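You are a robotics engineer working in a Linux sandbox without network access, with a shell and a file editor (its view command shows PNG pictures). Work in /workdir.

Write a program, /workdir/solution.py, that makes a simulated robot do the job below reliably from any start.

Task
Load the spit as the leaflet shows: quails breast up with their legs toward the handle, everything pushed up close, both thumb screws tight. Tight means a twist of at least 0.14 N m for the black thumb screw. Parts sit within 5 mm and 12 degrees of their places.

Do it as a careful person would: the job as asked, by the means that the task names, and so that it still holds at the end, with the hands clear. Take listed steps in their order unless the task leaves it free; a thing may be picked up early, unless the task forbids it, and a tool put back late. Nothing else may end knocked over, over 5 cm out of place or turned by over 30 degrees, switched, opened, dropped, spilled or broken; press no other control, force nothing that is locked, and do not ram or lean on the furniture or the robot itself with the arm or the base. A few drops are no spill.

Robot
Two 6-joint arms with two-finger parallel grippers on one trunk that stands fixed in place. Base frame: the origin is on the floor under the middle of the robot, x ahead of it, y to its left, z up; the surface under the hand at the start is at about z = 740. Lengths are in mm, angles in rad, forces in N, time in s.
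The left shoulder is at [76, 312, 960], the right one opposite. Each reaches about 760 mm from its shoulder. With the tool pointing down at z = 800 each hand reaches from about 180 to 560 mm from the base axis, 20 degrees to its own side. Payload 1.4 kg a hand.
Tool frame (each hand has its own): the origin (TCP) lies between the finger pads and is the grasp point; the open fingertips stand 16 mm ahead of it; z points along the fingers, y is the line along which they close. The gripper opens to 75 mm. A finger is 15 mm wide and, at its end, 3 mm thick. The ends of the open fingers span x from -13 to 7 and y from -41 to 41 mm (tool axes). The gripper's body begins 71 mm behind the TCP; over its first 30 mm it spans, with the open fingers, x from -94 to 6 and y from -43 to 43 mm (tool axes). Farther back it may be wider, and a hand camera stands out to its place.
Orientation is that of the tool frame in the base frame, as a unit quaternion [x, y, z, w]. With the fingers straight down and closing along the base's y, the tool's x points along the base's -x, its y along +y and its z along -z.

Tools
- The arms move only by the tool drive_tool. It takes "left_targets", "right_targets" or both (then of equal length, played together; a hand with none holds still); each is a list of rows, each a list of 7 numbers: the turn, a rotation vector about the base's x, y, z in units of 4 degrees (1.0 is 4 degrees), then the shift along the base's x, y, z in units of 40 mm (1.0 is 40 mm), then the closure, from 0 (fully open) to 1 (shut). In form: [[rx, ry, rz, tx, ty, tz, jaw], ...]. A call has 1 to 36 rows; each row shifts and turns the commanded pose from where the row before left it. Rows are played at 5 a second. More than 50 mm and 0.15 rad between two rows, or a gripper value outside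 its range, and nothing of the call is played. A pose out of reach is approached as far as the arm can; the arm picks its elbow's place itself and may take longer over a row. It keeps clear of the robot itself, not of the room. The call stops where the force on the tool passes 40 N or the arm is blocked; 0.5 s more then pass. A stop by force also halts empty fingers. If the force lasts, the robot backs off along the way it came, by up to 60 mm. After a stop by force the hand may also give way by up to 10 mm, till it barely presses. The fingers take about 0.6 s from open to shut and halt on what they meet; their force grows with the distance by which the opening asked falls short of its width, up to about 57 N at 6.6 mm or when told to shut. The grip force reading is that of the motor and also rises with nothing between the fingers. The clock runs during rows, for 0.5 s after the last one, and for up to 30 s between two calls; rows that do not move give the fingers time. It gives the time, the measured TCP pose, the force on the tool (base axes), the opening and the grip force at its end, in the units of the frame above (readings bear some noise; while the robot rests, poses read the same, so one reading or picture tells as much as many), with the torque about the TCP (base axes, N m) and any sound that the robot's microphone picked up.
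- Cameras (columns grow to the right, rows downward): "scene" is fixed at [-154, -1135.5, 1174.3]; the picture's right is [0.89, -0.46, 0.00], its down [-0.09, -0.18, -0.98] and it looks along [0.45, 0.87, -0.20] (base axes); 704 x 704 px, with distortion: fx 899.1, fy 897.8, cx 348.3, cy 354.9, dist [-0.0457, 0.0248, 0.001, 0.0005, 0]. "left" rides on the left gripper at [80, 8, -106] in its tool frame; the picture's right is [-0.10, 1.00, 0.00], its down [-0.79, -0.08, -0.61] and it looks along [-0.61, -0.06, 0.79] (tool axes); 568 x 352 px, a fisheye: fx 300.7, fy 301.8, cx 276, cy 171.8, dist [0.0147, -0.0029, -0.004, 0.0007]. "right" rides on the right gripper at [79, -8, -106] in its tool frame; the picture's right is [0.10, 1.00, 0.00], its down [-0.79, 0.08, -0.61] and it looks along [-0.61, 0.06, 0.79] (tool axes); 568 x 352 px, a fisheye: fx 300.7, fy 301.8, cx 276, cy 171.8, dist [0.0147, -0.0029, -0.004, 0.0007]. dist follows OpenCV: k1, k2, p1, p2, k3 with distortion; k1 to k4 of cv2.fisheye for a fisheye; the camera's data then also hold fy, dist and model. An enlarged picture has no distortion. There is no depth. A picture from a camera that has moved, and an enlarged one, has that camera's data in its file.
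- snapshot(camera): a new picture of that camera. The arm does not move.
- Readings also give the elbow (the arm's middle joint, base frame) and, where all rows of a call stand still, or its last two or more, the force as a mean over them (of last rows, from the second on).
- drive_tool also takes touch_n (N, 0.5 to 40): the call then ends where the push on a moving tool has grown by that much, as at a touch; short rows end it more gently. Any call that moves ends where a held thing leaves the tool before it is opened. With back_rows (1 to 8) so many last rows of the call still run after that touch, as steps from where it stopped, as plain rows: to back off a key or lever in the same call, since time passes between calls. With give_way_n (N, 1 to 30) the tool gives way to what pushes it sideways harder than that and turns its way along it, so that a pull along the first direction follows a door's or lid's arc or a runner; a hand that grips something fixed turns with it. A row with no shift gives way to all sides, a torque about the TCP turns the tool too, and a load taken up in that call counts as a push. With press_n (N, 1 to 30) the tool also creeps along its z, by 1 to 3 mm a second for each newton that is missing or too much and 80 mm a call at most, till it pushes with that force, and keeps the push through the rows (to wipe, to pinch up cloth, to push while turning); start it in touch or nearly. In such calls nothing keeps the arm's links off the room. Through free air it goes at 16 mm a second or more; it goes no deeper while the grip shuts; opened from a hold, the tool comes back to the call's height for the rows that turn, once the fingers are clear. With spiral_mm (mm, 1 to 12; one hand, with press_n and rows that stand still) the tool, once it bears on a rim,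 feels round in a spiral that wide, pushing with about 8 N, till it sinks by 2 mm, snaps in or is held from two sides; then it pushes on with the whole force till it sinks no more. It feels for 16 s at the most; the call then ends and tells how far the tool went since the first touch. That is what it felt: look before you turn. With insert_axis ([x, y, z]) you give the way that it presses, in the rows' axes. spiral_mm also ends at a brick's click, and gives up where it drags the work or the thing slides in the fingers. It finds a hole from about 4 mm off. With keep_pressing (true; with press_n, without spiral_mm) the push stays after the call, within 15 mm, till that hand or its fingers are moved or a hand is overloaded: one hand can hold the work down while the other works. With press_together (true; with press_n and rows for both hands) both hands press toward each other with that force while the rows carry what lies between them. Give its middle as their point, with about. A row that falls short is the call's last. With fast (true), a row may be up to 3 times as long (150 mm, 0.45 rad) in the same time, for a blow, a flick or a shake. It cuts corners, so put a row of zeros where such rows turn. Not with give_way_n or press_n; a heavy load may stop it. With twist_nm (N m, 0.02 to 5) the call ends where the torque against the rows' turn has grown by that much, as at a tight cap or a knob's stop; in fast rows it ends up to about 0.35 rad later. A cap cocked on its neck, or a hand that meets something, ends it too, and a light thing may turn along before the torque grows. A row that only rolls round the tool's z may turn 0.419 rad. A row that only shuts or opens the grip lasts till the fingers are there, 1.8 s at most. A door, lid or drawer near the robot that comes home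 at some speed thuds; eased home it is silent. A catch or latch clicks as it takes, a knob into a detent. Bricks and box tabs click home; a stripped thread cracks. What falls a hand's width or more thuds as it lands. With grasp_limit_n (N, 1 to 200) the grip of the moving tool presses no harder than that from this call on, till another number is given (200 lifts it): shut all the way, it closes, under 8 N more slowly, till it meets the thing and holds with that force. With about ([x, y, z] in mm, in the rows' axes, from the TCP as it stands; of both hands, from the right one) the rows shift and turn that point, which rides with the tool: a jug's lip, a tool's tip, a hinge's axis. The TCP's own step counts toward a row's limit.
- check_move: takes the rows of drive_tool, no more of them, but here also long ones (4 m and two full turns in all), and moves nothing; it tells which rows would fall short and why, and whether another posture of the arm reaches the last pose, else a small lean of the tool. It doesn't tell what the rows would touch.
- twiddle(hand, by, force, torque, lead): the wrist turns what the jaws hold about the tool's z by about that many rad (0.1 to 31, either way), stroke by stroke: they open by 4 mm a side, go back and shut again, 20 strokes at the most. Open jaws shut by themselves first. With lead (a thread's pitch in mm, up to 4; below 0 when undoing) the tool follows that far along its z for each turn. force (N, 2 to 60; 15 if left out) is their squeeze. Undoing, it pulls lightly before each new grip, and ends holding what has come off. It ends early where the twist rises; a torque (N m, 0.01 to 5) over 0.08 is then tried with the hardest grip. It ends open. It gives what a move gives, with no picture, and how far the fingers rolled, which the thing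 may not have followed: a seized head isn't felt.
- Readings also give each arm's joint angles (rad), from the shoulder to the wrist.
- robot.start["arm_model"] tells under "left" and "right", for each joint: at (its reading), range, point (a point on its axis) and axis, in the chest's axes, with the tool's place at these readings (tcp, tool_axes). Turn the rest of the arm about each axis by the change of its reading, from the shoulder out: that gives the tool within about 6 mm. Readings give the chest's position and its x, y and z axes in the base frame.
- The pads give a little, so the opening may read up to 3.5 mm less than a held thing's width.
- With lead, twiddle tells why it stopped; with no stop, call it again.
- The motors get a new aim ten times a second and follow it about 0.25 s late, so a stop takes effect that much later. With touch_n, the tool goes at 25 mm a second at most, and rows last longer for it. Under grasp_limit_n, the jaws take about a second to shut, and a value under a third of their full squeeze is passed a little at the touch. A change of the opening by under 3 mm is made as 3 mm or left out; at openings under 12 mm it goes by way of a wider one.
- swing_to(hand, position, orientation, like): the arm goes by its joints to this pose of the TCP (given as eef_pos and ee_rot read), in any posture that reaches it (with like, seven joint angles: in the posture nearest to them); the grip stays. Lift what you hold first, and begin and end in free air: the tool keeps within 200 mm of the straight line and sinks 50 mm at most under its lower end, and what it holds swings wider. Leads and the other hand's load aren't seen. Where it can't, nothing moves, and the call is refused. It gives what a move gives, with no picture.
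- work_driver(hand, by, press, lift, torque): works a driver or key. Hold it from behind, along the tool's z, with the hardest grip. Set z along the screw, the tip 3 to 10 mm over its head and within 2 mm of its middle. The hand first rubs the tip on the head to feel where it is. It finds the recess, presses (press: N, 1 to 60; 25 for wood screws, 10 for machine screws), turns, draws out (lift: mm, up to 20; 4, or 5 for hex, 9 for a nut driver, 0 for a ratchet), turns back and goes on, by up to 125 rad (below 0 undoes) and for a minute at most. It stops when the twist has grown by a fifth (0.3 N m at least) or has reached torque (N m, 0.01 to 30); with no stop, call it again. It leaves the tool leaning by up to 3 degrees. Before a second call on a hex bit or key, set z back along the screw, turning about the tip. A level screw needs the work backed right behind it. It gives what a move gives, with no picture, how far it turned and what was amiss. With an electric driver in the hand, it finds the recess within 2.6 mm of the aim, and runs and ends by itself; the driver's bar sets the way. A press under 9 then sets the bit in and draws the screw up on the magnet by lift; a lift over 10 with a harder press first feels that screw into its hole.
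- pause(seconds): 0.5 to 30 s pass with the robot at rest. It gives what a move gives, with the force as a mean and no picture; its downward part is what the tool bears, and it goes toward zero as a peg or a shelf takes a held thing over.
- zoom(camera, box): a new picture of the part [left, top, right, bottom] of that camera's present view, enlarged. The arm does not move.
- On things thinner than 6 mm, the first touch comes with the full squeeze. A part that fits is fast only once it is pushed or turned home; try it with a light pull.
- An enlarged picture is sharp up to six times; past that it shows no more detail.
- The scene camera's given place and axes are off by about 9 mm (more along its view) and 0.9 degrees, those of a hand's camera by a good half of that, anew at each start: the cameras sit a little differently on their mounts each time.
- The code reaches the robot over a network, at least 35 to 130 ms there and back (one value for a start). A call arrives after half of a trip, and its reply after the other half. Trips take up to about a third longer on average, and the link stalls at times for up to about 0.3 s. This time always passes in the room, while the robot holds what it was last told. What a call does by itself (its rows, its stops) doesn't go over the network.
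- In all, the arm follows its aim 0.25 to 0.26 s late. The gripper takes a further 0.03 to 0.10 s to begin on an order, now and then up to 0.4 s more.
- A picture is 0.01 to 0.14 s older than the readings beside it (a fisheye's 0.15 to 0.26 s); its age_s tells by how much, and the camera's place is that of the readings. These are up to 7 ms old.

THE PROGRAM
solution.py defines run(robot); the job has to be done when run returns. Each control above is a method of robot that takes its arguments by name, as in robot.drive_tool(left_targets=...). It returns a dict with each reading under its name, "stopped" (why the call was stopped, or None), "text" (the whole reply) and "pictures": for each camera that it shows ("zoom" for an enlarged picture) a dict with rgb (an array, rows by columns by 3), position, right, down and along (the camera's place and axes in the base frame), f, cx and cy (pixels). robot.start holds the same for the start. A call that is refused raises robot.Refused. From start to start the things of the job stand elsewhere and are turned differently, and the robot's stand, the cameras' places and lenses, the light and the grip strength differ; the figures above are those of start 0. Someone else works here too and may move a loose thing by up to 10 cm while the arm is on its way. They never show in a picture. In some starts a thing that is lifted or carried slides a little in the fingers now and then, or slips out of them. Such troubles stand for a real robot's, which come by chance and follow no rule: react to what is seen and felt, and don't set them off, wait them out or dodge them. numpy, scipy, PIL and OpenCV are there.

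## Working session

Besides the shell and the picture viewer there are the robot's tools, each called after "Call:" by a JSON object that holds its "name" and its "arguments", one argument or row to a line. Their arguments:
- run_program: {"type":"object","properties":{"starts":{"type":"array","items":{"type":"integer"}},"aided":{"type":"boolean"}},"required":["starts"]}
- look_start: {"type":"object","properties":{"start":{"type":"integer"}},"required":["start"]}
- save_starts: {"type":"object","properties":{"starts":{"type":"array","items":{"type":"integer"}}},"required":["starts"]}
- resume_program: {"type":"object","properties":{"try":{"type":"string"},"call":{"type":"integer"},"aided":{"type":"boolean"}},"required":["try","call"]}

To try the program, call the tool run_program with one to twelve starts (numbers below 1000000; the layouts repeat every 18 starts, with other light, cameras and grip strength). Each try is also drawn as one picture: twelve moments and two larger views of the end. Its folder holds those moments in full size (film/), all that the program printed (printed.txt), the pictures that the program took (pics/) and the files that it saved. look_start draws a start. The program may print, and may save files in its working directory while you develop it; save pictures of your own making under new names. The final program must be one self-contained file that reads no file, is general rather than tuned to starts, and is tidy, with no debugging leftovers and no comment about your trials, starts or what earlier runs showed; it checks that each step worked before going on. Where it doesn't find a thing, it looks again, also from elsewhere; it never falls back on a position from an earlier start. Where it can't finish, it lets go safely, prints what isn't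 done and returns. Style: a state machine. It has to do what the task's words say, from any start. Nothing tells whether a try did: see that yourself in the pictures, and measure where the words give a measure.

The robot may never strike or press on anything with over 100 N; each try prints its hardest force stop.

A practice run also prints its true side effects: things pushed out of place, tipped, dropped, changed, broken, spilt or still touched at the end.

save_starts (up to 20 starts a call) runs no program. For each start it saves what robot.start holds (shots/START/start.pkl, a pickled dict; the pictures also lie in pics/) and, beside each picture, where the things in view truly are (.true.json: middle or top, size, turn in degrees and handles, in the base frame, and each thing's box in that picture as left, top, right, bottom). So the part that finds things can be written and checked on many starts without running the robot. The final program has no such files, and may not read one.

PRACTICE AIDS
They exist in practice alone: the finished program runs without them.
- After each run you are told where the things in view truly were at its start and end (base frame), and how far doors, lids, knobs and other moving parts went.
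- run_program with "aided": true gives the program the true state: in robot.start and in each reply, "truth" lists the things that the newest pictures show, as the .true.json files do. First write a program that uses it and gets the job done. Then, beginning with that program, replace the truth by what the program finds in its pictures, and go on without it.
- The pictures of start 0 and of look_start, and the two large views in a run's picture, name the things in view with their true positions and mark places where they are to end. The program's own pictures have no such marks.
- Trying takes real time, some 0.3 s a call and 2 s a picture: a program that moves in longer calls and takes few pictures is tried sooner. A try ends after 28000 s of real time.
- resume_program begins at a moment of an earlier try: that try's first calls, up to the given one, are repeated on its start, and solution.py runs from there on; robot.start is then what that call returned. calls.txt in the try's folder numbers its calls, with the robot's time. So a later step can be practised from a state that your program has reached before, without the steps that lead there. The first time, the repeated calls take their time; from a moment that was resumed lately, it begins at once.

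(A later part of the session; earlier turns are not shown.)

```bash
cd /workdir && cat src/k_rod.py src/l_screws.py
```

```text
# ---------------------------------------------------------------------------
# Working along the rod (s: mm from the collar)
# ---------------------------------------------------------------------------
Step = collections.namedtuple("Step", "name seat flip entry")
Step.__doc__ = """entry: how far before its seat a part meets the tines or the quail before it."""
LEAFLET_STEPS = [Step("bearing", 12, UNTURNED, 0), Step("end fork", 35, UNTURNED, 0), Step("quail", 93, UNTURNED, 35),
                 Step("double fork", 147, UNTURNED, 20), Step("quail", 201, UNTURNED, 35),
                 Step("double fork", 255, UNTURNED, 20), Step("quail", 309, UNTURNED, 35),
                 Step("end fork", 367, HALF_TURN, 20), Step("handle", 428, UNTURNED, 0)]
QUAIL_REAR_WALLS, QUAIL_SAG, TIPPED = 29.0, 1.5, 0.2


class Loader(Finder):
    """Threading parts onto the rod and pushing them home."""

    def __init__(self, robot):
        super().__init__(robot)
        self.loaded = []

    @property
    def along(self):
        return self.rod.T[:3, 0]

    def slot(self, s, aside=0.0, height=0.0):
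        return self.rod.T @ pose(None, (s, aside, height))

    def on_rod(self, T):
        return inverse(self.rod.T) @ T

    def station(self, T):
        return self.on_rod(T)[0, 3]

    def roll(self, T):
        return np.arcsin(self.on_rod(T)[2, 1])

    def across_sight(self, eye):
        return unit(np.cross(eye - self.rod.place, self.along))

    def rod_error(self, view, s, covers):
        """How far across the line of sight a view shows the rod from its known place."""
        stations = np.arange(max(s - 130, 2), min(s + 130, self.length - POINT_LENGTH), 1.5)
        across, shifts = self.across_sight(view.eye), np.arange(-22, 23) * 0.25
        eye, scores, lines = apply(inverse(self.rod.T), view.eye), -0.004 * shifts ** 2, 0
        for corner in square(0, 4, 4):
            points = apply(self.rod.T, stations[:, None] * EX + corner)
            keep = view.shows(view.project(points), 4) & ((eye * corner).max() > 20)
            for thing in covers:
                keep[keep] = ~thing.hides(points[keep], view.eye, 1.5)
            if keep.sum() >= 7:
                pixels = view.project(points[keep, None] + shifts[:, None] * across)
                normals = unit(view.project(points[keep] + self.along) - view.project(points[keep]))[:, ::-1] * [1, -1]
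                slopes = sample(view.slopes(max(0.9, 0.3 * view.scale(points[keep].mean(0)))), pixels)
                strength = norm(np.einsum("nskc,nk->nsc", slopes.reshape(*pixels.shape, 3), normals))
                crest = strength / np.maximum(cv2.dilate(strength, np.ones((1, 7), np.uint8)), 1e-6)
                scores += (crest ** 2 * strength ** 2 / (strength ** 2 + FAINT_EDGE ** 2)).mean(0)
                lines += 1
        return across * shifts[scores.argmax()] * (lines > 1 and scores.max() > 0.45 * lines)

    def sight(self, arm, threaded):
        """Measures where the held part is against the rod, and takes the difference into the grasp."""
        view = self.check_hold(arm, may_pivot=not threaded)
        T = arm.held_pose
        T = shifted(T, -self.rod_error(view, self.station(T), self.loaded + [Thing("", arm.held.shape, T)]))
        if threaded:
            inward = np.cross(self.along, self.across_sight(view.eye))
            T = shifted(T, inward * (-0.8 * QUAIL_SAG - self.on_rod(T)[2, 3]) / inward[2])
        arm.grasp = inverse(T) @ arm.tool

    def anchor(self, arm):
        """Takes into the grasp that the rod runs through the middle of the held part."""
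        T = arm.held_pose
        arm.grasp = inverse(pose(T[:3, :3], self.slot(self.station(T))[:3, 3])) @ arm.tool

    def stops(self, step):
        """Where a part waits before the point, and where it is safely on the rod."""
        lead = -apply(step.flip, kind_of(step.name).shape.corners)[:, 0].min()
        return self.length + lead + 22, max(self.length - 32, step.seat)

    def can_pass(self, arm, tool, width, name, margin=0.09):
        """Whether a hand at work on the rod reaches a pose, can draw back from it, and clears what lies on the table."""
        ignored = [thing for thing in self.world.things if thing.low[2] > TABLE + 40 or thing is arm.held or
                   (name == "handle" and thing.name in PARTS)]
        return all(arm.reach(backed(tool, back), margin) is not None for back in (0, 25)) and \
            self.world.gap(hand_at(tool, width + 8), ignored, 5.0) > 2.5

    def rod_mounts(self, step):
        kind, mounts = kind_of(step.name), []
        waiting, safe = self.stops(step)
        for arm, option in itertools.product(self.arms, kind.mounts):
            if all(self.can_pass(arm, self.slot(s) @ option.T, option.width, step.name, 0.1)
                   for s in np.linspace(waiting, safe - 8, 4)):
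                flips = [step.flip @ alike for alike in kind.alike]
                mounts += [Mount(arm, option._replace(T=inverse(flip) @ option.T), flip) for flip in flips]
        return mounts

    def thread(self, arm, step, flip):
        """Brings the held part over the rod's point."""
        waiting, safe = self.stops(step)
        mouth = self.length + kind_of(step.name).half
        self.go(arm, self.slot(waiting) @ flip @ arm.grasp)
        for lift, roll in ((0, 0), (2.5, 0.1), (-2.5, -0.1)):
            arm.glide(self.slot(mouth + 9) @ flip @ arm.grasp)
            self.sight(arm, False)
            start = self.slot(mouth + 5, 0, lift) @ pose(turn(roll * EX)) @ flip @ arm.grasp
            arm.glide(start, 5)
            arm.settle(start, 1.3, 4, [self.along])
            if arm.slide(start, -self.along, 28, 4, 10) > 24:
                arm.slide(self.slot(mouth - 23) @ flip @ arm.grasp, -self.along, mouth - 23 - safe, 6, 25)
                if self.station(arm.held_pose) < safe + 15:
                    return
        if step.name == "handle":  # Its outside does not tell how its square socket lies: the other way, then.
            arm.grasp = pose(turn(np.pi / 4 * EX)) @ arm.grasp
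        raise Trouble("the %s does not go onto the rod" % step.name)

    def farthest(self, arm, option, width, name, s, goal):
        """How far toward the goal an arm can take a grip, given in the rod's frame."""
        while s > goal and self.can_pass(arm, self.slot(max(s - 4, goal)) @ option, width, name):
            s -= 4
        return max(s, goal)

    def best_reach(self, thing, options, s, goal):
        """The arm and the grip that get a part farthest toward the goal, and how far that is."""
        skip, ranked = [self.rod, thing] + self.loaded, []
        for arm, option in itertools.product(self.arms, options):
            cost = grip_cost(self.world, arm, self.slot(s), option, skip)
            if np.isfinite(cost):
                end = self.farthest(arm, option.T, option.width, thing.name, s, goal)
                if self.world.gap(hand_at(self.slot(end) @ option.T, option.width + 8), skip, 3.0) > 2:
                    ranked.append((cost + 0.04 * (end - goal) + (end > goal), len(ranked), arm, option, end))
        if not ranked or min(ranked)[4] > max(s - 8, goal):
            raise Trouble("no hand reaches the %s on the rod" % thing.name)
        return min(ranked)[2:]

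    def regrip(self, thing, step, flip):
        """Takes hold of a part that is on the rod; returns the arm."""
        seen, s, soft = thing.T, self.station(thing.T), step.name == "quail"
        arm, option, _ = self.best_reach(thing, kind_of(step.name).mounts, s, min(s, step.seat - 6))
        option = option._replace(T=inverse(flip) @ option.T, spare=18 if soft or s > step.seat + 22 else 9)
        thing.put(self.slot(s, *self.on_rod(seen)[1:3, 3] * soft) @ flip)
        self.take(arm, thing, option, look=False)
        if soft:
            arm.grasp = inverse(seen) @ arm.tool
            self.sight(arm, True)
        else:
            arm.grasp = option.T
        return arm

    def upright(self, arm, flip):
        """The held part's turn in the rod's frame, set straight; a quail that has tipped keeps its roll."""
        roll = self.roll(arm.held_pose)
        return pose(turn(roll * EX)) if arm.held.name == "quail" and abs(roll) > TIPPED else flip

    def carry(self, arm, step, flip):
        """Takes the held part along the rod; tells whether this hand can go on to its seat."""
        soft, s = step.name == "quail", self.station(arm.held_pose)
        if not soft:
            self.anchor(arm)
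        elif abs(self.roll(arm.held_pose)) > TIPPED:
            return False
        end = self.farthest(arm, flip @ arm.grasp, arm.width, step.name, s, step.seat - 6)
        stop = max(end, step.seat + (step.entry + 8 if step.entry else -6 if step.name == "handle" else 16))
        if s > stop + 3:
            arm.slide(self.slot(s, 0, -QUAIL_SAG * soft) @ flip @ arm.grasp, -self.along, s - stop, 6, free=s - step.seat)
        return end <= step.seat + (-2 if soft else 6) and self.station(arm.held_pose) < stop + 10

    def tines_aside(self, distance):
        """How far to the side the last part loaded points, at a distance behind its middle."""
        T = self.on_rod(self.loaded[-1].T)
        return T[1, 3] * (self.loaded[-1].name == "quail") + distance * T[1, 0] / T[0, 0]

    def spike(self, arm, step):
        """Pushes the held quail onto the tines before it and up to its seat, feeling to both sides if need be."""
        first, aside = step.seat + step.entry + 6, 0.0
        if self.station(arm.held_pose) > first - 16:
            for offset in (0, 2.2, -2.2, 4.4, -4.4, 1.1, -1.1, 6.6, -6.6):
                aim = self.slot(first, self.tines_aside(44) + offset, -QUAIL_SAG)
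                arm.glide(aim @ arm.grasp, 6)
                if offset in (0, 4.4, 1.1):
                    self.sight(arm, True)
                arm.settle(aim @ arm.grasp, 0.9, 4, [self.along, EZ])
                if arm.slide(aim @ arm.grasp, -self.along, 22, 3, 11) > 18:
                    aside = 0.5 * offset
                    break
            else:
                raise Trouble("the tines do not go into the quail")
        arm.grasp = pose(None, aside * EY) @ arm.grasp
        s = self.station(arm.held_pose)
        arm.slide(self.slot(s, 0, -QUAIL_SAG) @ arm.grasp, -self.along, s - step.seat + 8, 4, 12)

    def stab(self, arm, step, flip):
        """Pushes the held fork's tines into the quail before it, as far as the finger between them allows."""
        first = step.seat + step.entry + 6
        for offset in (0, 2, -2, 4, -4, 1, -1):
            pointing = pose(turn(-np.clip((self.tines_aside(QUAIL_REAR_WALLS) + offset) / 42, -0.12, 0.12) * EZ - 0.015 * EY))
            self.anchor(arm)
            arm.glide(self.slot(first) @ pointing @ flip @ arm.grasp, 6)
            self.anchor(arm)
            start = self.slot(first) @ pointing @ flip @ arm.grasp
            arm.settle(start, 0.9, 4, self.rod.T[:3, :3].T)
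            self.anchor(arm)
            start = self.slot(first) @ pointing @ flip @ arm.grasp
            if arm.slide(start, -self.along, first - step.seat - 7, 3, 10) > first - step.seat - 12:
                return
        raise Trouble("the tines do not go into the quail")

    def leave_on_rod(self, arm, flip, seated):
        """Lets go of a part on the rod. A quail tips unless it is first set down on the rod's middle."""
        soft = arm.held.name == "quail"
        if soft:
            arm.glide(shifted(arm.tool, -2.5 * EZ), 3, load=np.r_[np.zeros(5), -1.0])
            if not seated:
                self.sight(arm, True)
            s, _, height = self.on_rod(arm.held_pose)[:3, 3]
            goal = self.slot(s, -0.8 * arm.tool[:3, 2] @ self.rod.T[:3, 1], height) @ self.upright(arm, flip) @ arm.grasp
            if norm(difference(goal, arm.tool)[3:]) > 3:
                arm.glide(goal, 4)
            arm.settle(goal, 1.2, 3, [self.along])
        self.let_go(arm, 22 if soft else 6 if seated else 10)

    def push_home(self, thing, step, flip, force):
        """Pushes a part along the rod with the tips of the shut fingers until it stops."""
        for _ in range(3):
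            s = self.station(thing.T) + 8
            arm, option, end = self.best_reach(thing, fingertips(step.name), s, step.seat - 9)
            start = self.slot(s) @ option.T
            self.use(arm, 0)
            self.go(arm, backed(start, 25))
            arm.glide(start, 8)
            arm.settle(start, 1.5, 3, [self.along])
            got = arm.slide(start, -self.along, s - end, force, 12, free=s - step.seat - 3)
            thing.put(self.slot(s - got) @ flip)
            arm.withdraw(7 * self.along - 4 * arm.tool[:3, 2])
            arm.withdraw(-25 * arm.tool[:3, 2])
            if got < s - end - 3 or end < step.seat - 4:
                return

    def measure_on_rod(self, things, reach=8):
        """Looks at neighbouring parts on the rod; the last of them may be reach mm from where it is thought to be."""
        ends = [self.station(things[0].T) - kind_of(things[0].name).half,
                self.station(things[-1].T) + kind_of(things[-1].name).half]
        middle, size = self.slot(np.mean(ends))[:3, 3], ends[1] - ends[0] + 60 + 2 * reach
        covers = list(dict.fromkeys(self.loaded + things))
        views = self.close_views(middle, size, 2, covers + [self.rod], wishes=[unit(self.rod.T[:3, 1] - 1.1 * EZ), -EZ])
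        for view in views:
            view.T = shifted(view.T, -self.rod_error(view, np.mean(ends), covers))
        for thing in things[::-1]:
            soft, seen = thing.name == "quail", self.on_rod(thing.T)
            flip = max((a @ b for a in (UNTURNED, HALF_TURN) for b in QUARTER_ROLLS), key=lambda T: np.trace(T.T @ seen))
            guesses = [self.slot(seen[0, 3], -15 * roll * soft, -QUAIL_SAG * soft) @ pose(turn(yaw * EZ) @ turn(roll * EX)) @ flip
                       for yaw in (0, -0.08, 0.08) for roll in ((0, -0.4, 0.4) if soft else (0,))]
            self.world.screen(views, thing.place, view_size(thing) / 2, [thing] + [self.rod] * soft)
            T, found = locate(thing.name, guesses, grid([reach, 4 * soft, 0], 1.0) @ self.rod.T[:3, :3].T, views,
                              (0.1, 0.02, 0.07, 4, 3 if soft else 0.5, 1 if soft else 0.5))
            if found < 0.75 * kind_of(thing.name).sure:
                raise Missing("the %s is not seen on the rod" % thing.name)
            thing.put(T)

    def sits_level(self, thing):
        T = self.on_rod(thing.T)
        return thing.name != "quail" or (abs(self.roll(thing.T)) < TIPPED and abs(T[1, 3]) < 3.8 and abs(T[1, 0]) < 0.14)


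# ---------------------------------------------------------------------------
# The thumb screws
# ---------------------------------------------------------------------------
LEAD_IN, THREAD_TRAVEL, PITCH = 3.5, 4.7, 0.8
AZIMUTHS = np.arange(-16, 16) * np.pi / 16


class Screwer(Loader):
    """Standing the thumb screws in the end forks' bosses and turning them tight."""

    def screw_mounts(self, world, fork):
        kind, mounts = kind_of("screw"), []
        for arm, option in itertools.product(self.arms, kind.mounts):
            if self.best_azimuth(world, arm, fork, option)[0] < 4:
                mounts += [Mount(arm, option._replace(T=inverse(flip) @ option.T), flip) for flip in kind.alike]
        return mounts

    def best_azimuth(self, world, arm, fork, option):
        """The cost of standing a screw in the fork's boss from the best side, and that side."""
        knob, skip = apply(fork.T, (0, 0, BOSS_TOP + SCREW_REACH)), (fork, arm.held)
        low, high = ([grip_cost(world, arm, standing(knob + lift * EZ, azimuth), option, skip) for azimuth in AZIMUTHS]
                     for lift in (-LEAD_IN, 16))
        costs = np.maximum(low, np.maximum(np.roll(high, 2), np.roll(high, -2)))
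        return costs.min(), AZIMUTHS[costs.argmin()]

    def find_boss(self, fork, views, held, spread):
        """Measures an end fork from views taken by the hand that holds a screw."""
        for view, screw in zip(self.world.screen(views, fork.place, 40, [fork, held[0]]), held[1]):
            view.screens.append(screw)
        T, found = locate(fork.name, [fork.T], grid([4, 2, 2], 1.0) @ fork.T[:3, :3].T, views, spread)
        if found < 0.3:
            raise Trouble("the end fork's boss is not seen")
        return T

    def insert(self, arm, fork, flip):
        """Stands the held screw in the fork's boss."""
        cost, azimuth = self.best_azimuth(self.world, arm, fork, Grip(flip @ arm.grasp, arm.width, 0))
        if not np.isfinite(cost):
            raise Trouble("the screw is not held well for the boss")
        top = apply(fork.T, BOSS_TOP * EZ)

        def over(height, swing=0.0):
            return standing(top + (SCREW_REACH + height) * EZ, azimuth + swing) @ flip @ arm.grasp

        def look():
            views.append(arm.zoom(top, 80))
            screws.append(Thing("", SCREW, arm.held_pose))

        views, screws = [], []
        for swing in (0.4, -0.4, 0.0):
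            self.go(arm, over(16, swing))
            look()
        T = self.find_boss(fork, views, (arm.held, screws), (0.05, 0.01, 0.05, 3, 2, 2))
        top = apply(T, BOSS_TOP * EZ)
        outward = np.array([np.cos(azimuth), np.sin(azimuth), 0])
        for offset in (0, 1.2, -1.2, 2.4, -2.4, 0.6, -0.6, 1.8, -1.8, 3.4, -3.4):
            arm.glide(over(4), 5)
            self.check_hold(arm)
            look()
            seen = apply(self.find_boss(fork, views[-1:], (arm.held, screws[-1:]), (0.02, 0.01, 0.02, 2, 1, 2)), BOSS_TOP * EZ)
            top = seen + outward * (outward @ (top - seen))
            start = shifted(over(2), offset * outward)
            arm.settle(start, 0.6, 6, [EZ])
            if arm.slide(start, -EZ, 4.5 + LEAD_IN, 1.5, 3) > 2 + 0.6 * LEAD_IN:
                return
        raise Trouble("the screw does not go into the boss")

    def measure_screw(self, screw, fork):
        """Looks at a screw in its boss and returns how deep its tip is in."""
        views = self.views_of(screw, 3)
        T, found = locate("screw", [screw.T], grid([5, 5, 6], 1.0), views, (0.01, 0.1, 0.1, 3, 3, 3))
        if found < kind_of("screw").sure:
            raise Missing("the screw does not stand in its boss")
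        screw.put(T)
        self.world.screen(views, fork.place, 40, [fork])
        T, found = locate(fork.name, [fork.T], grid([4, 2, 2], 1.0) @ fork.T[:3, :3].T, views, (0.08, 0.02, 0.05, 3, 2, 2))
        if found > 0.3:
            fork.put(T)
        return BOSS_TOP - apply(inverse(fork.T) @ screw.T, SCREW_REACH * EX)[2]

    def best_swing(self, screw, fork):
        """The arm, the grip and the azimuths of the longest clear stroke round the knob."""
        strokes = []
        for arm, tilt in itertools.product(self.arms, (0.15, 0.3, 0.5, 0.7, 0.9, 1.1)):
            option, run = knob_grip(tilt)._replace(spare=12), []
            for azimuth in np.r_[AZIMUTHS[::-1], AZIMUTHS[::-1] - 2 * np.pi]:
                T = standing(screw.place - 2 * EZ, azimuth)
                run = run + [azimuth] if grip_cost(self.world, arm, T, option, (screw, fork)) < 3 else []
                strokes.append((min(len(run), 15) - 4 * tilt, len(strokes), arm, option, run[-15:]))
        _, _, arm, option, run = max(strokes)
        if len(run) < 4:
            raise Trouble("no hand can turn the screw")
        return arm, option, run[0], run[-1]

    def tighten(self, screw, fork, strokes=60):
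        """Turns a screw stroke by stroke, until it twice holds against the twist."""
        arm, option, first, last = self.best_swing(screw, fork)
        knob, held_up = screw.place.copy(), 0

        def arc(start, end, step):
            return [arm.reach(standing(knob, start + (end - start) * share) @ option.T, 0.0)
                    for share in eased(abs(end - start) / step)]

        def azimuth():
            y = arm.tool[:3, 1]
            return first - (first + 1 - np.arctan2(-y[0], y[1])) % (2 * np.pi) + 1

        self.use(arm, option.width + option.spare)
        self.go(arm, backed(standing(knob, first) @ option.T, APPROACH))
        arm.glide(standing(knob, first) @ option.T, 8)
        for _ in range(strokes):
            arm.settle(standing(knob, first) @ option.T, 1.0, 3, [EZ])
            arm.set_fingers(0, grasp_limit_n=30)
            if abs(arm.width + 1 - option.width) > 3:
                raise Trouble("the fingers missed the screw's knob")
            arm.follow(arc(first, max(last, first - 0.8), 0.05) if held_up else arc(first, last, 0.1), twist_nm=0.25)
            turned_by = first - azimuth()
            held_up = (held_up + 1 if turned_by < 0.5 else 1) if arm.stopped else 0
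            knob[2] = max(knob[2] - PITCH * turned_by / (2 * np.pi), screw.place[2] - THREAD_TRAVEL)
            arm.set_fingers(option.width + option.spare)
            if not arm.in_step:
                arm.regain_aim()
            if held_up == 2:
                break
            arm.follow(arc(azimuth(), first, 0.125))
        screw.put(pose(screw.T[:3, :3], knob))
        arm.withdraw(-35 * arm.tool[:3, 2])
        return held_up == 2
```

```bash
cd /workdir && cat src/m_job.py
```

```text
# ---------------------------------------------------------------------------
# The job as a state machine: each state is a method that returns the next state
# ---------------------------------------------------------------------------
class Job(Screwer):
    def __init__(self, robot):
        super().__init__(robot)
        self.views = self.part = self.arm = self.flip = None
        self.robot, self.screws, self.counts = robot, [], collections.Counter()

    @property
    def step(self):
        return LEAFLET_STEPS[len(self.loaded)] if len(self.loaded) < len(LEAFLET_STEPS) else None

    @property
    def fork(self):
        """The end fork that gets the next screw."""
        return [thing for thing in self.loaded if thing.name == "end fork"][len(self.screws)]

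    def loose(self, *names):
        return [thing for thing in self.world.named(*names) if thing not in self.loaded + self.screws]

    def finished_world(self):
        world = copy.copy(self.world)
        world.things = world.things + [Thing(step.name, kind_of(step.name).shape, self.slot(step.seat) @ step.flip)
                                       for step in LEAFLET_STEPS[len(self.loaded):]]
        return world

    def mounts_for(self, name):
        """The grips for the next part of a kind."""
        if name == "screw":
            world = self.finished_world()
            forks = [thing for thing in world.named("end fork") if thing.low[2] > TABLE + 40]
            return self.screw_mounts(world, max(forks, key=lambda fork: fork.place[1] * (-1 if self.screws else 1)))
        return self.rod_mounts(next(step for step in LEAFLET_STEPS[len(self.loaded):] if step.name == name))

    def transfer(self, thing, mounts):
        """Lays a part where, and how, it can be taken for the spit."""
        takes = sorted(itertools.islice(ways_to_take(self.world, self.arms, thing), 24), key=lambda take: take.cost)[:8]
        if not takes:
            raise Trouble("no hand gets at the %s" % thing.name)
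        take, T = plan_transfer(self.world, self.finished_world(), takes, thing, mounts)
        self.arm = take.arm
        self.lift(take.arm, thing, take.grip)
        self.put_down(take.arm, T)

    def on_spit(self, T):
        """Whether the part at work, at T, is on the rod or, for a screw, in its boss."""
        if self.part.name == "screw":
            return self.step is None and norm(apply(T, (SCREW_REACH - 4) * EX) - apply(self.fork.T, BOSS_TOP * EZ)) < 3.5
        s, *aside = self.on_rod(T)[:3, 3]
        return norm(aside) < 16 and s < self.length - 8

    def free_hands(self):
        """Leaves what a hand holds on the spit, or lays it on the table, and draws the hand back."""
        for arm in self.arms:
            if not arm.in_step:
                arm.regain_aim()
            if arm.held and self.on_spit(arm.held_pose):
                self.let_go(arm, 12)
            elif arm.held:
                s, *aside = self.on_rod(arm.held_pose)[:3, 3]
                arm.withdraw(max(self.length + 70 - s, 1) * self.along if norm(aside) < 16 else 12 * EZ)
                takes = [Take(0, arm, Grip(arm.grasp, arm.width, 0, 11))]
                self.put_down(arm, plan_transfer(self.world, self.world, takes, arm.held, self.mounts_for(arm.held.name))[1])
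            elif self.world.arm_gap(arm, arm.q) < 10:
                arm.set_fingers(min(max(arm.opening, arm.width + 10), FULL_OPENING))
                arm.withdraw(-APPROACH * arm.tool[:3, 2])

    def set_level(self, quail):
        """Sets a loaded quail back on the middle of the rod."""
        self.arm = self.regrip(quail, LEAFLET_STEPS[self.loaded.index(quail)], UNTURNED)
        self.leave_on_rod(self.arm, UNTURNED, False)

    def count(self, what, limit):
        """Counts how often something is tried at the present step."""
        key = what, len(self.loaded), len(self.screws)
        self.counts[key] += 1
        if self.counts[key] > limit:
            raise Stuck("too many tries to " + what)
        return self.counts[key]

    def enter(self, state):
        """Runs one state and returns the next."""
        try:
            try:
                return getattr(self, state)()
            except (Trouble, self.robot.Refused) as trouble:
                print("Trouble in state %s: %s" % (state, trouble))
                if isinstance(trouble, Dropped):
                    self.upset.add(self.part.name)
                self.count("recover", 8)
                return "recover"
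        except Stuck as reason:
            print("Giving up:", reason)
            return "give_up"

    # -- states
    def survey(self):
        self.views = self.look_round()
        return "find_parts"

    def find_parts(self):
        self.take_stock(self.chart_table(self.views), trusting=True)
        self.views = None
        self.level()
        self.measure_rod()
        return "search" if self.lacking() else "clear"

    def search(self):
        self.look_again()
        if self.lacking():
            raise Missing("not found: " + ", ".join(self.lacking()))
        return "clear"

    def clear(self):
        """Moves the parts that the loaded spit would put out of reach."""
        later = self.finished_world()
        for thing in self.loose(*PARTS) if self.step else ():
            if thing.name != "bearing" and thing.gap(Thing("", ROD, shifted(self.rod.T, -60 * EZ)), 110.0) < 110:
                mounts = self.mounts_for(thing.name)
                takes = itertools.islice(ways_to_take(later, self.arms, thing), 12)
                if best_mount(later, thing, thing.T, mounts)[0] > 3 and not any(take.cost < 2.5 for take in takes):
                    self.part = thing
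                    self.observe(thing)
                    self.transfer(thing, mounts)
        return "fetch"

    def fetch(self):
        """Takes the next part with a grip that will do for the spit."""
        if len(self.screws) == 2:
            return "finish"
        name = self.step.name if self.step else "screw"
        mounts = self.mounts_for(name)
        if not mounts:
            raise Trouble("no hand can bring the %s to the spit" % name)
        self.part = part = min(self.loose(name), key=lambda thing: min(best_mount(self.world, thing, thing.T, mounts)[0], 5))
        for patience in (3.5, 4.5, np.inf, np.inf):
            self.observe(part)
            cost, mount = best_mount(self.world, part, part.T, mounts)
            if cost < patience:
                self.arm, self.flip = mount.arm, mount.flip
                self.lift(self.arm, part, mount.grip)
                self.check_hold(self.arm)
                return "mount" if self.step else "set_screw"
            self.transfer(part, mounts)
        raise Trouble("the %s does not come to lie within reach" % name)

    def mount(self):
        self.thread(self.arm, self.step, self.flip)
        return "advance"

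    def advance(self):
        """Takes the held part as far along the rod as this hand can."""
        step, arm = self.step, self.arm
        arrives = self.carry(arm, step, self.flip)
        if arrives and step.name == "quail":
            self.spike(arm, step)
        elif arrives and step.entry:
            self.stab(arm, step, self.flip)
        self.leave_on_rod(arm, self.flip, arrives)
        if step.name in ("quail", "handle"):
            return "inspect"
        return "change_hands" if step.entry and not arrives else "push"

    def change_hands(self):
        self.count("take the part along the rod", 7)
        self.arm = self.regrip(self.part, self.step, self.flip)
        return "advance"

    def push(self):
        self.push_home(self.part, self.step, self.flip, min(5 * self.count("push the part home", 6), 25))
        return "inspect"

    def inspect(self):
        """Looks where the part sits on the rod and decides what it still needs."""
        step, part = self.step, self.part
        before = self.loaded[-1:] if self.station(part.T) < step.seat + 50 else []
        self.measure_on_rod(before + [part])
        short = self.station(part.T) - step.seat
        if before:
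            short -= self.station(before[0].T) - LEAFLET_STEPS[len(self.loaded) - 1].seat
        if before and not self.sits_level(before[0]):
            self.count("level the quail", 4)
            self.set_level(before[0])
            return "inspect"
        if short < 1.7 + 0.6 * self.count("seat the part", 12) and self.sits_level(part):
            self.loaded.append(part)
            return "fetch" if self.step else "review"
        return "change_hands" if step.name == "quail" or (step.entry and short > 12) else "push"

    def review(self):
        """Before the screws lock the forks: do all the quails still sit level?"""
        for quail in self.loaded[6:1:-2]:
            self.measure_on_rod([quail], 4)
            while not self.sits_level(quail):
                self.count("level the quail", 6)
                self.set_level(quail)
                self.measure_on_rod([quail], 4)
        return "fetch"

    def set_screw(self):
        self.insert(self.arm, self.fork, self.flip)
        self.let_go(self.arm, 14)
        return "turn_screw"

    def turn_screw(self):
        self.measure_screw(self.part, self.fork)
        if not self.tighten(self.part, self.fork):
            raise Trouble("the screw does not get tight")
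        if self.measure_screw(self.part, self.fork) < LEAD_IN + THREAD_TRAVEL - 1.5:
            raise Trouble("the screw is not all the way in")
        self.screws.append(self.part)
        return "fetch"

    def recover(self):
        """After a trouble: frees the hands and finds out what has become of the part at work."""
        if self.rod is None or self.views:
            return "survey"
        self.free_hands()
        part = self.part
        if part not in self.loose(*PARTS):
            return "search" if self.lacking() else "review" if part in self.loaded[8:] else "clear"
        try:
            if not self.on_spit(part.T):
                if part.low[2] > TABLE + 15:
                    part.put(settled(part.name, part.T))
                self.observe(part, 3)
                return "clear"
            if self.step:
                self.measure_on_rod([part], 30)
                return "inspect"
            self.measure_screw(part, self.fork)
            return "turn_screw"
        except Missing:
            self.world.things.remove(part)
            self.look_near(part.place)
            return "search" if self.lacking() else "clear"

    def give_up(self):
        for attempt in (self.free_hands, self.lower_and_open, self.finish):
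            with contextlib.suppress(Trouble, self.robot.Refused):
                attempt()
        left = [step.name for step in LEAFLET_STEPS[len(self.loaded):]] + ["thumb screw"] * (2 - len(self.screws))
        print("Not done:", ", ".join(left) or "drawing the hands back")

    def lower_and_open(self):
        for arm in self.arms:
            if arm.held:
                arm.slide(arm.tool, -EZ, arm.tool[2, 3] - TABLE, 2.0)
                self.let_go(arm, 12)

    def finish(self):
        for arm in self.arms:
            self.world.travel(arm, PARKED)


def run(robot):
    job, state = Job(robot), "survey"
    while state:
        state = job.enter(state)
```

View /workdir/start0/pics/000_scene.png

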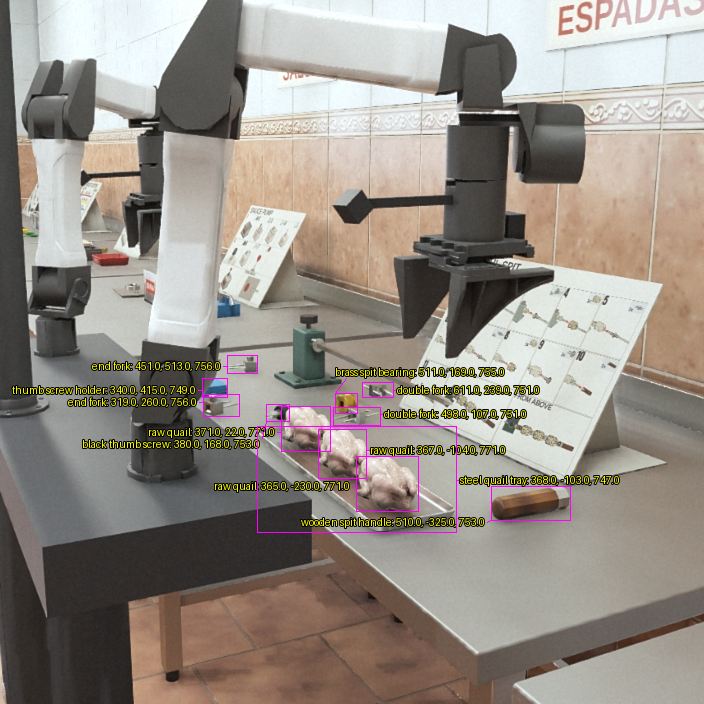

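```bash
cd /workdir && cat layouts.py t4.py t12.py tv.py dev.py | head -150; ls; ls runs 2>/dev/null | tail -5
```

```text
from dev import *
import json,glob
class A:
    def __init__(s,name,side): s.name=name; s.side=side; s.base=np.eye(4); s.offsets=np.zeros(6); s.held=None; s.width=75
    reach=Arm.reach; tool_at=Arm.tool_at
def truth_of(s):
    seen={}
    return pickle.load(open(f'/workdir/surveys/seen.pkl','rb'))[s]
def job0(s): return pickle.load(open('/workdir/surveys/furniture.pkl','rb'))[s]['collar']
def layout(s,off=(0,0,0)):
    job=Loader.__new__(Loader); job.arms=[A('left',1),A('right',-1)]; W=job.world=World(); job.loaded=[]; job.length=451.
    T=truth_of(s); tr=lambda n:[t for t in T if n in t['name']]
    def add(name,shape,t,yaw=0,loc=(0,0,0)):
        th=Thing(name,shape,flat(np.array(t['centre'])+off,deg(t['yaw']+yaw))@pose(None,loc)); W.things.append(th); return th
    add('bearing',BEARING,tr('bearing')[0])
    for t in tr('end fork'): add('end fork',END_FORK,t,0,(-17.5,0,-5))
    for t in tr('double'): add('double fork',DOUBLE_FORK,t)
    for t in tr('raw quail'): add('quail',QUAIL,t,0,(0,0,-5.5))
    for t in tr('handle'): add('handle',HANDLE,t)
    for t in tr('black'):
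        J=load_state(f'/workdir/surveys/job{s}.pkl'); P=np.array(t['centre'])-job0(s)+J.rod.place; m=min(J.world.named('screw'),key=lambda k:norm(k.place-P))
        R=m.T[:3,:3] if norm(m.place-P)<50 else turn(np.pi/2*EY); W.things.append(Thing('screw',SCREW,pose(R,t['centre'])@pose(None,(-13.5,0,0))))
    qs=tr('raw quail'); add('tray',TRAY,tr('tray')[0] if tr('tray') else dict(centre=np.mean([q['centre'] for q in qs],0)-[0,0,24],yaw=np.mean([q['yaw'] for q in qs])-1)); h=add('holder',HOLDER,tr('holder')[0])
    F=pickle.load(open('/workdir/surveys/furniture.pkl','rb'))[s]; c=F['collar']+[0,0,1]; W.things.append(Thing('leaflet',LEAFLET,F['leaflet'])); W.border=F['border']
    S=flat(np.array(c)+off,deg(-90)); job.rod=Thing('rod',ROD,S); W.things+=[Thing('stand',STAND,S),job.rod]
    return job
from layouts import *
# survey safety and planning times
low=1e9
for a,b in zip(SURVEY_JOINTS,SURVEY_JOINTS[1:]):
    for s in np.linspace(0,1,6):
        ps=hand_at(forward(a+(b-a)*s,1),75); low=min(low,min(p.low[2] for p in ps))
print('lowest',low)
for s in map(int,sys.argv[1:]):
    j0=layout(s); job=Job.__new__(Job); job.__dict__.update(j0.__dict__); job.screws=[]
    later=job.finished_world()
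    for t in job.loose(*os.environ.get('P',','.join(PARTS)).split(',')):
        t0=time.time(); m=job.mounts_for(t.name); t1=time.time()
        c=best_mount(later,t,t.T,m)[0]; takes=list(itertools.islice(ways_to_take(job.world,job.arms,t),24)); t2=time.time()
        out=''
        if c>3 and takes:
            takes=sorted(takes,key=lambda k:k.cost)[:8]
            try: k,T=plan_transfer(job.world,later,takes,t,m); out='-> %s c%.1f'%(T[:3,3],best_mount(later,t,settled(t.name,T),m)[0])
            except Trouble as e: out=str(e)
        print(s,t.name,t.place[:2],'mounts',len(m),'c%.1f'%c,'takes',len(takes),'%.1f'%min([k.cost for k in takes],default=99),out,'t %.1f %.1f %.1f'%(t1-t0,t2-t1,time.time()-t2),flush=True)
from layouts import *
for s in map(int,sys.argv[1:]):
    j0=layout(s); job=Job.__new__(Job); job.__dict__.update(j0.__dict__); job.screws=[]
    for t in job.loose('end fork','double fork','handle'):
        st,d,_=job.on_rod(t.T)[:3,3]
        if d<-35 or d>70 or st<0 or st>450: continue
        t0=time.time(); ds=sorted(itertools.islice(ways_to_drag(job.world,job.arms,t,-job.rod.T[:3,1]),20),key=lambda k:k[0])
        o=''
        if ds:
            c,arm,tool,sh=ds[0]; q=arm.reach(tool)
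            o='c%.1f %s at %s z%s shift %s gap %.1f elbow %.2f'%(c,arm.name,apply(inverse(t.T)@tool,(0,0,16)),tool[:3,2]*10,sh,job.world.gap(hand_at(tool,0),(t,)),q[2]-ELBOW_BEND)
        print(s,'%-12s'%t.name,'s%4.0f d%4.0f'%(st,d),t.place[:2],len(ds),o,'t%.1f'%(time.time()-t0),flush=True)
from layouts import *
def topview(job,title='',extra=(),k=0.5):
    im=np.full((int(560*k),int(1240*k),3),255,np.uint8)
    px=lambda P:np.c_[(620-P[:,1])*k,(780-P[:,0])*k].astype(np.int32)
    col={'rod':(0,0,255),'stand':(90,90,90),'quail':(150,180,230),'handle':(40,90,160),'screw':(0,0,0),'bearing':(0,170,200),'end fork':(200,0,0),'double fork':(0,150,0)}
    cv2.polylines(im,[px(job.world.border[:,0])],True,(180,180,180))
    for t in sorted(list(job.world.things)+list(extra),key=lambda t:t.high[2]):
        for p in t.shape.pieces:
            h=cv2.convexHull(px(apply(t.T,p)))
            (cv2.fillConvexPoly(im,h,col[t.name]) if t.name in col else cv2.polylines(im,[h],True,(150,150,150)))
    cv2.putText(im,title,(5,20),0,.6,(0,0,0),2)
    return im
if __name__=='__main__':
    ims=[topview(layout(s),str(s)) for s in range(18)]
    cv2.imwrite('v/a.png',np.vstack([np.hstack(ims[i:i+3]) for i in range(0,18,3)]))
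import os; os.environ.setdefault('OMP_NUM_THREADS','1')
from lib import *
import pickle,mont,sys,time
np.set_printoptions(precision=1,suppress=True,linewidth=220)
def V(d):
    v=View.__new__(View); v.__dict__.update(d); v._slopes={}; v.maps={}; return v
def tri(eyes,rays):
    A=np.eye(3)-rays[:,:,None]*rays[:,None,:]
    p=np.linalg.solve(A.sum(0),(A@eyes[...,None]).sum(0))[:,0]
    return p,norm((A@(p-eyes)[...,None])[...,0])
def load(run): return pickle.load(open(f'/workdir/runs/{run}/out.pkl','rb'))
def ip(u): return tuple(int(round(x)) for x in u)
class Fake: pass
def arms_of(D):
    rb=Fake(); rb.start=D['start']; arms=[Arm(rb,'left',1),Arm(rb,'right',-1)]
    for a in arms: a.calibration=D['cal'][a.name]
    return arms
def draw(v,items,scale=1):
    im=cv2.resize(v.rgb[...,::-1],None,fx=scale,fy=scale,interpolation=cv2.INTER_CUBIC)
    for shape,T in items:
        p,u,n=edges_in_view(shape,T,v)
        for a in u: cv2.circle(im,ip((a+.5)*scale*8-4),8,(0,0,255),-1,cv2.LINE_AA,3)
    return im
def flat(p,yaw): return pose(turn([0,0,yaw]),p)
def yawof(T): return np.degrees(np.arctan2(T[1,0],T[0,0]))
def fit_each(shape,T,vs,spread):
    """fit per view shifts by moving each camera sideways"""
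    out=[]
    for v in vs:
        Ti,f=fit(shape,T,[v],[1e-3]*3+[6,6,6],spans=(6,6,4,2.5,1.5,1,.8),view_slack=.01)
        d=Ti[:3,3]-T[:3,3]; ray=unit(T[:3,3]-v.eye); out.append(((d-ray*(d@ray)),d@ray,f))
    return out
def edge_score(shape,T,vs):
    tot=0;n=0
    for v in vs:
        Ti,_=fit(shape,T,[v],[.01]*3+[2,2,2],spans=(1.5,.8,.6),view_slack=.01)
        p,u,nn=edges_in_view(shape,Ti,v); s=v.scale(T[:3,3]); o,c=edge_offsets(v,u,nn,1.0*s)
        tot+=(c*np.exp(-(o/s/.35)**2)).sum(); n+=len(o)
    return tot/n
def tune(make,p,sets,step=.5,rounds=2):
    p=dict(p); sc=lambda p:np.mean([edge_score(make(**p),T,vs) for T,vs in sets]); best=sc(p)
    for r in range(rounds):
        for k in p:
            for s in (step,-step):
                while True:
                    q=dict(p); q[k]+=s; v=sc(q)
                    if v<=best: break
                    p,best=q,v
        print(round(best,3),p,flush=True); step/=2
    return p

import glob
def fitcase(path):
    D=load_state(path); folder=os.path.dirname(path)
    pics=sorted(glob.glob(folder+'/pics/*.png'),key=lambda f:int(os.path.basename(f).split('_')[0])); pics=[f for f in pics if not os.path.basename(f).startswith('000')]
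    calls=[int(l.split()[0]) for l in open(folder+'/calls.txt') if 'zoom' in l or 'snapshot' in l]; m=dict(zip(calls[::-1],pics[::-1]))
    for v in D['views']:
        v.rgb=cv2.imread(m[v.call])[...,::-1].copy(); v.blind=np.unpackbits(v.blind)[:v.rgb.shape[0]*v.rgb.shape[1]].reshape(v.rgb.shape[:2])>0
    return D
def job_at(t):
    f=min(glob.glob('/workdir/state/*.pkl')+glob.glob('/workdir/old/state043/*.pkl'),key=lambda f:abs(float(os.path.basename(f).split('_')[0])-t)); return load_state(f)[1][0]
def jobs(run):
    out={}
    for l in open(f'/workdir/runs/{run}/log.txt'):
        if ' CHECK ' in l:
            w=l.split(); c=int(w[w.index('call')+1]); t=float(w[-1])
            for f in glob.glob('/workdir/state/%.1f_*.pkl'%t):
                k,(j,s)=load_state(f)
                if k==c: out[c]=(j,s)
    return out
__pycache__
build.sh
dev.py
e.py
exp5.py
exp6.py
exp7.py
exp8.py
exp9.py
exp_common.py
layouts.py
lib.py
lint.py
mj.py
mont.py
mp.py
o1.txt
o2.txt
old
pics
q1.py
q2.py
q3.py
q4.py
q5.py
q6.py
q7.py
runs
screw_dev.py
shots
show_truth.py
skills_dev.py
solution.py
src
start0
state
surveys
t1.py
t10.py
t11.py
t12.py
t13.py
t14.py
t15.py
t16.py
t17.py
t2.py
t3.py
t4.py
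t5.py
t5m.py
t6.py
t7.py
t8.py
t9.py
tv.py
v
044_start4
044_start5
044_start6
044_start7
044_start8
```

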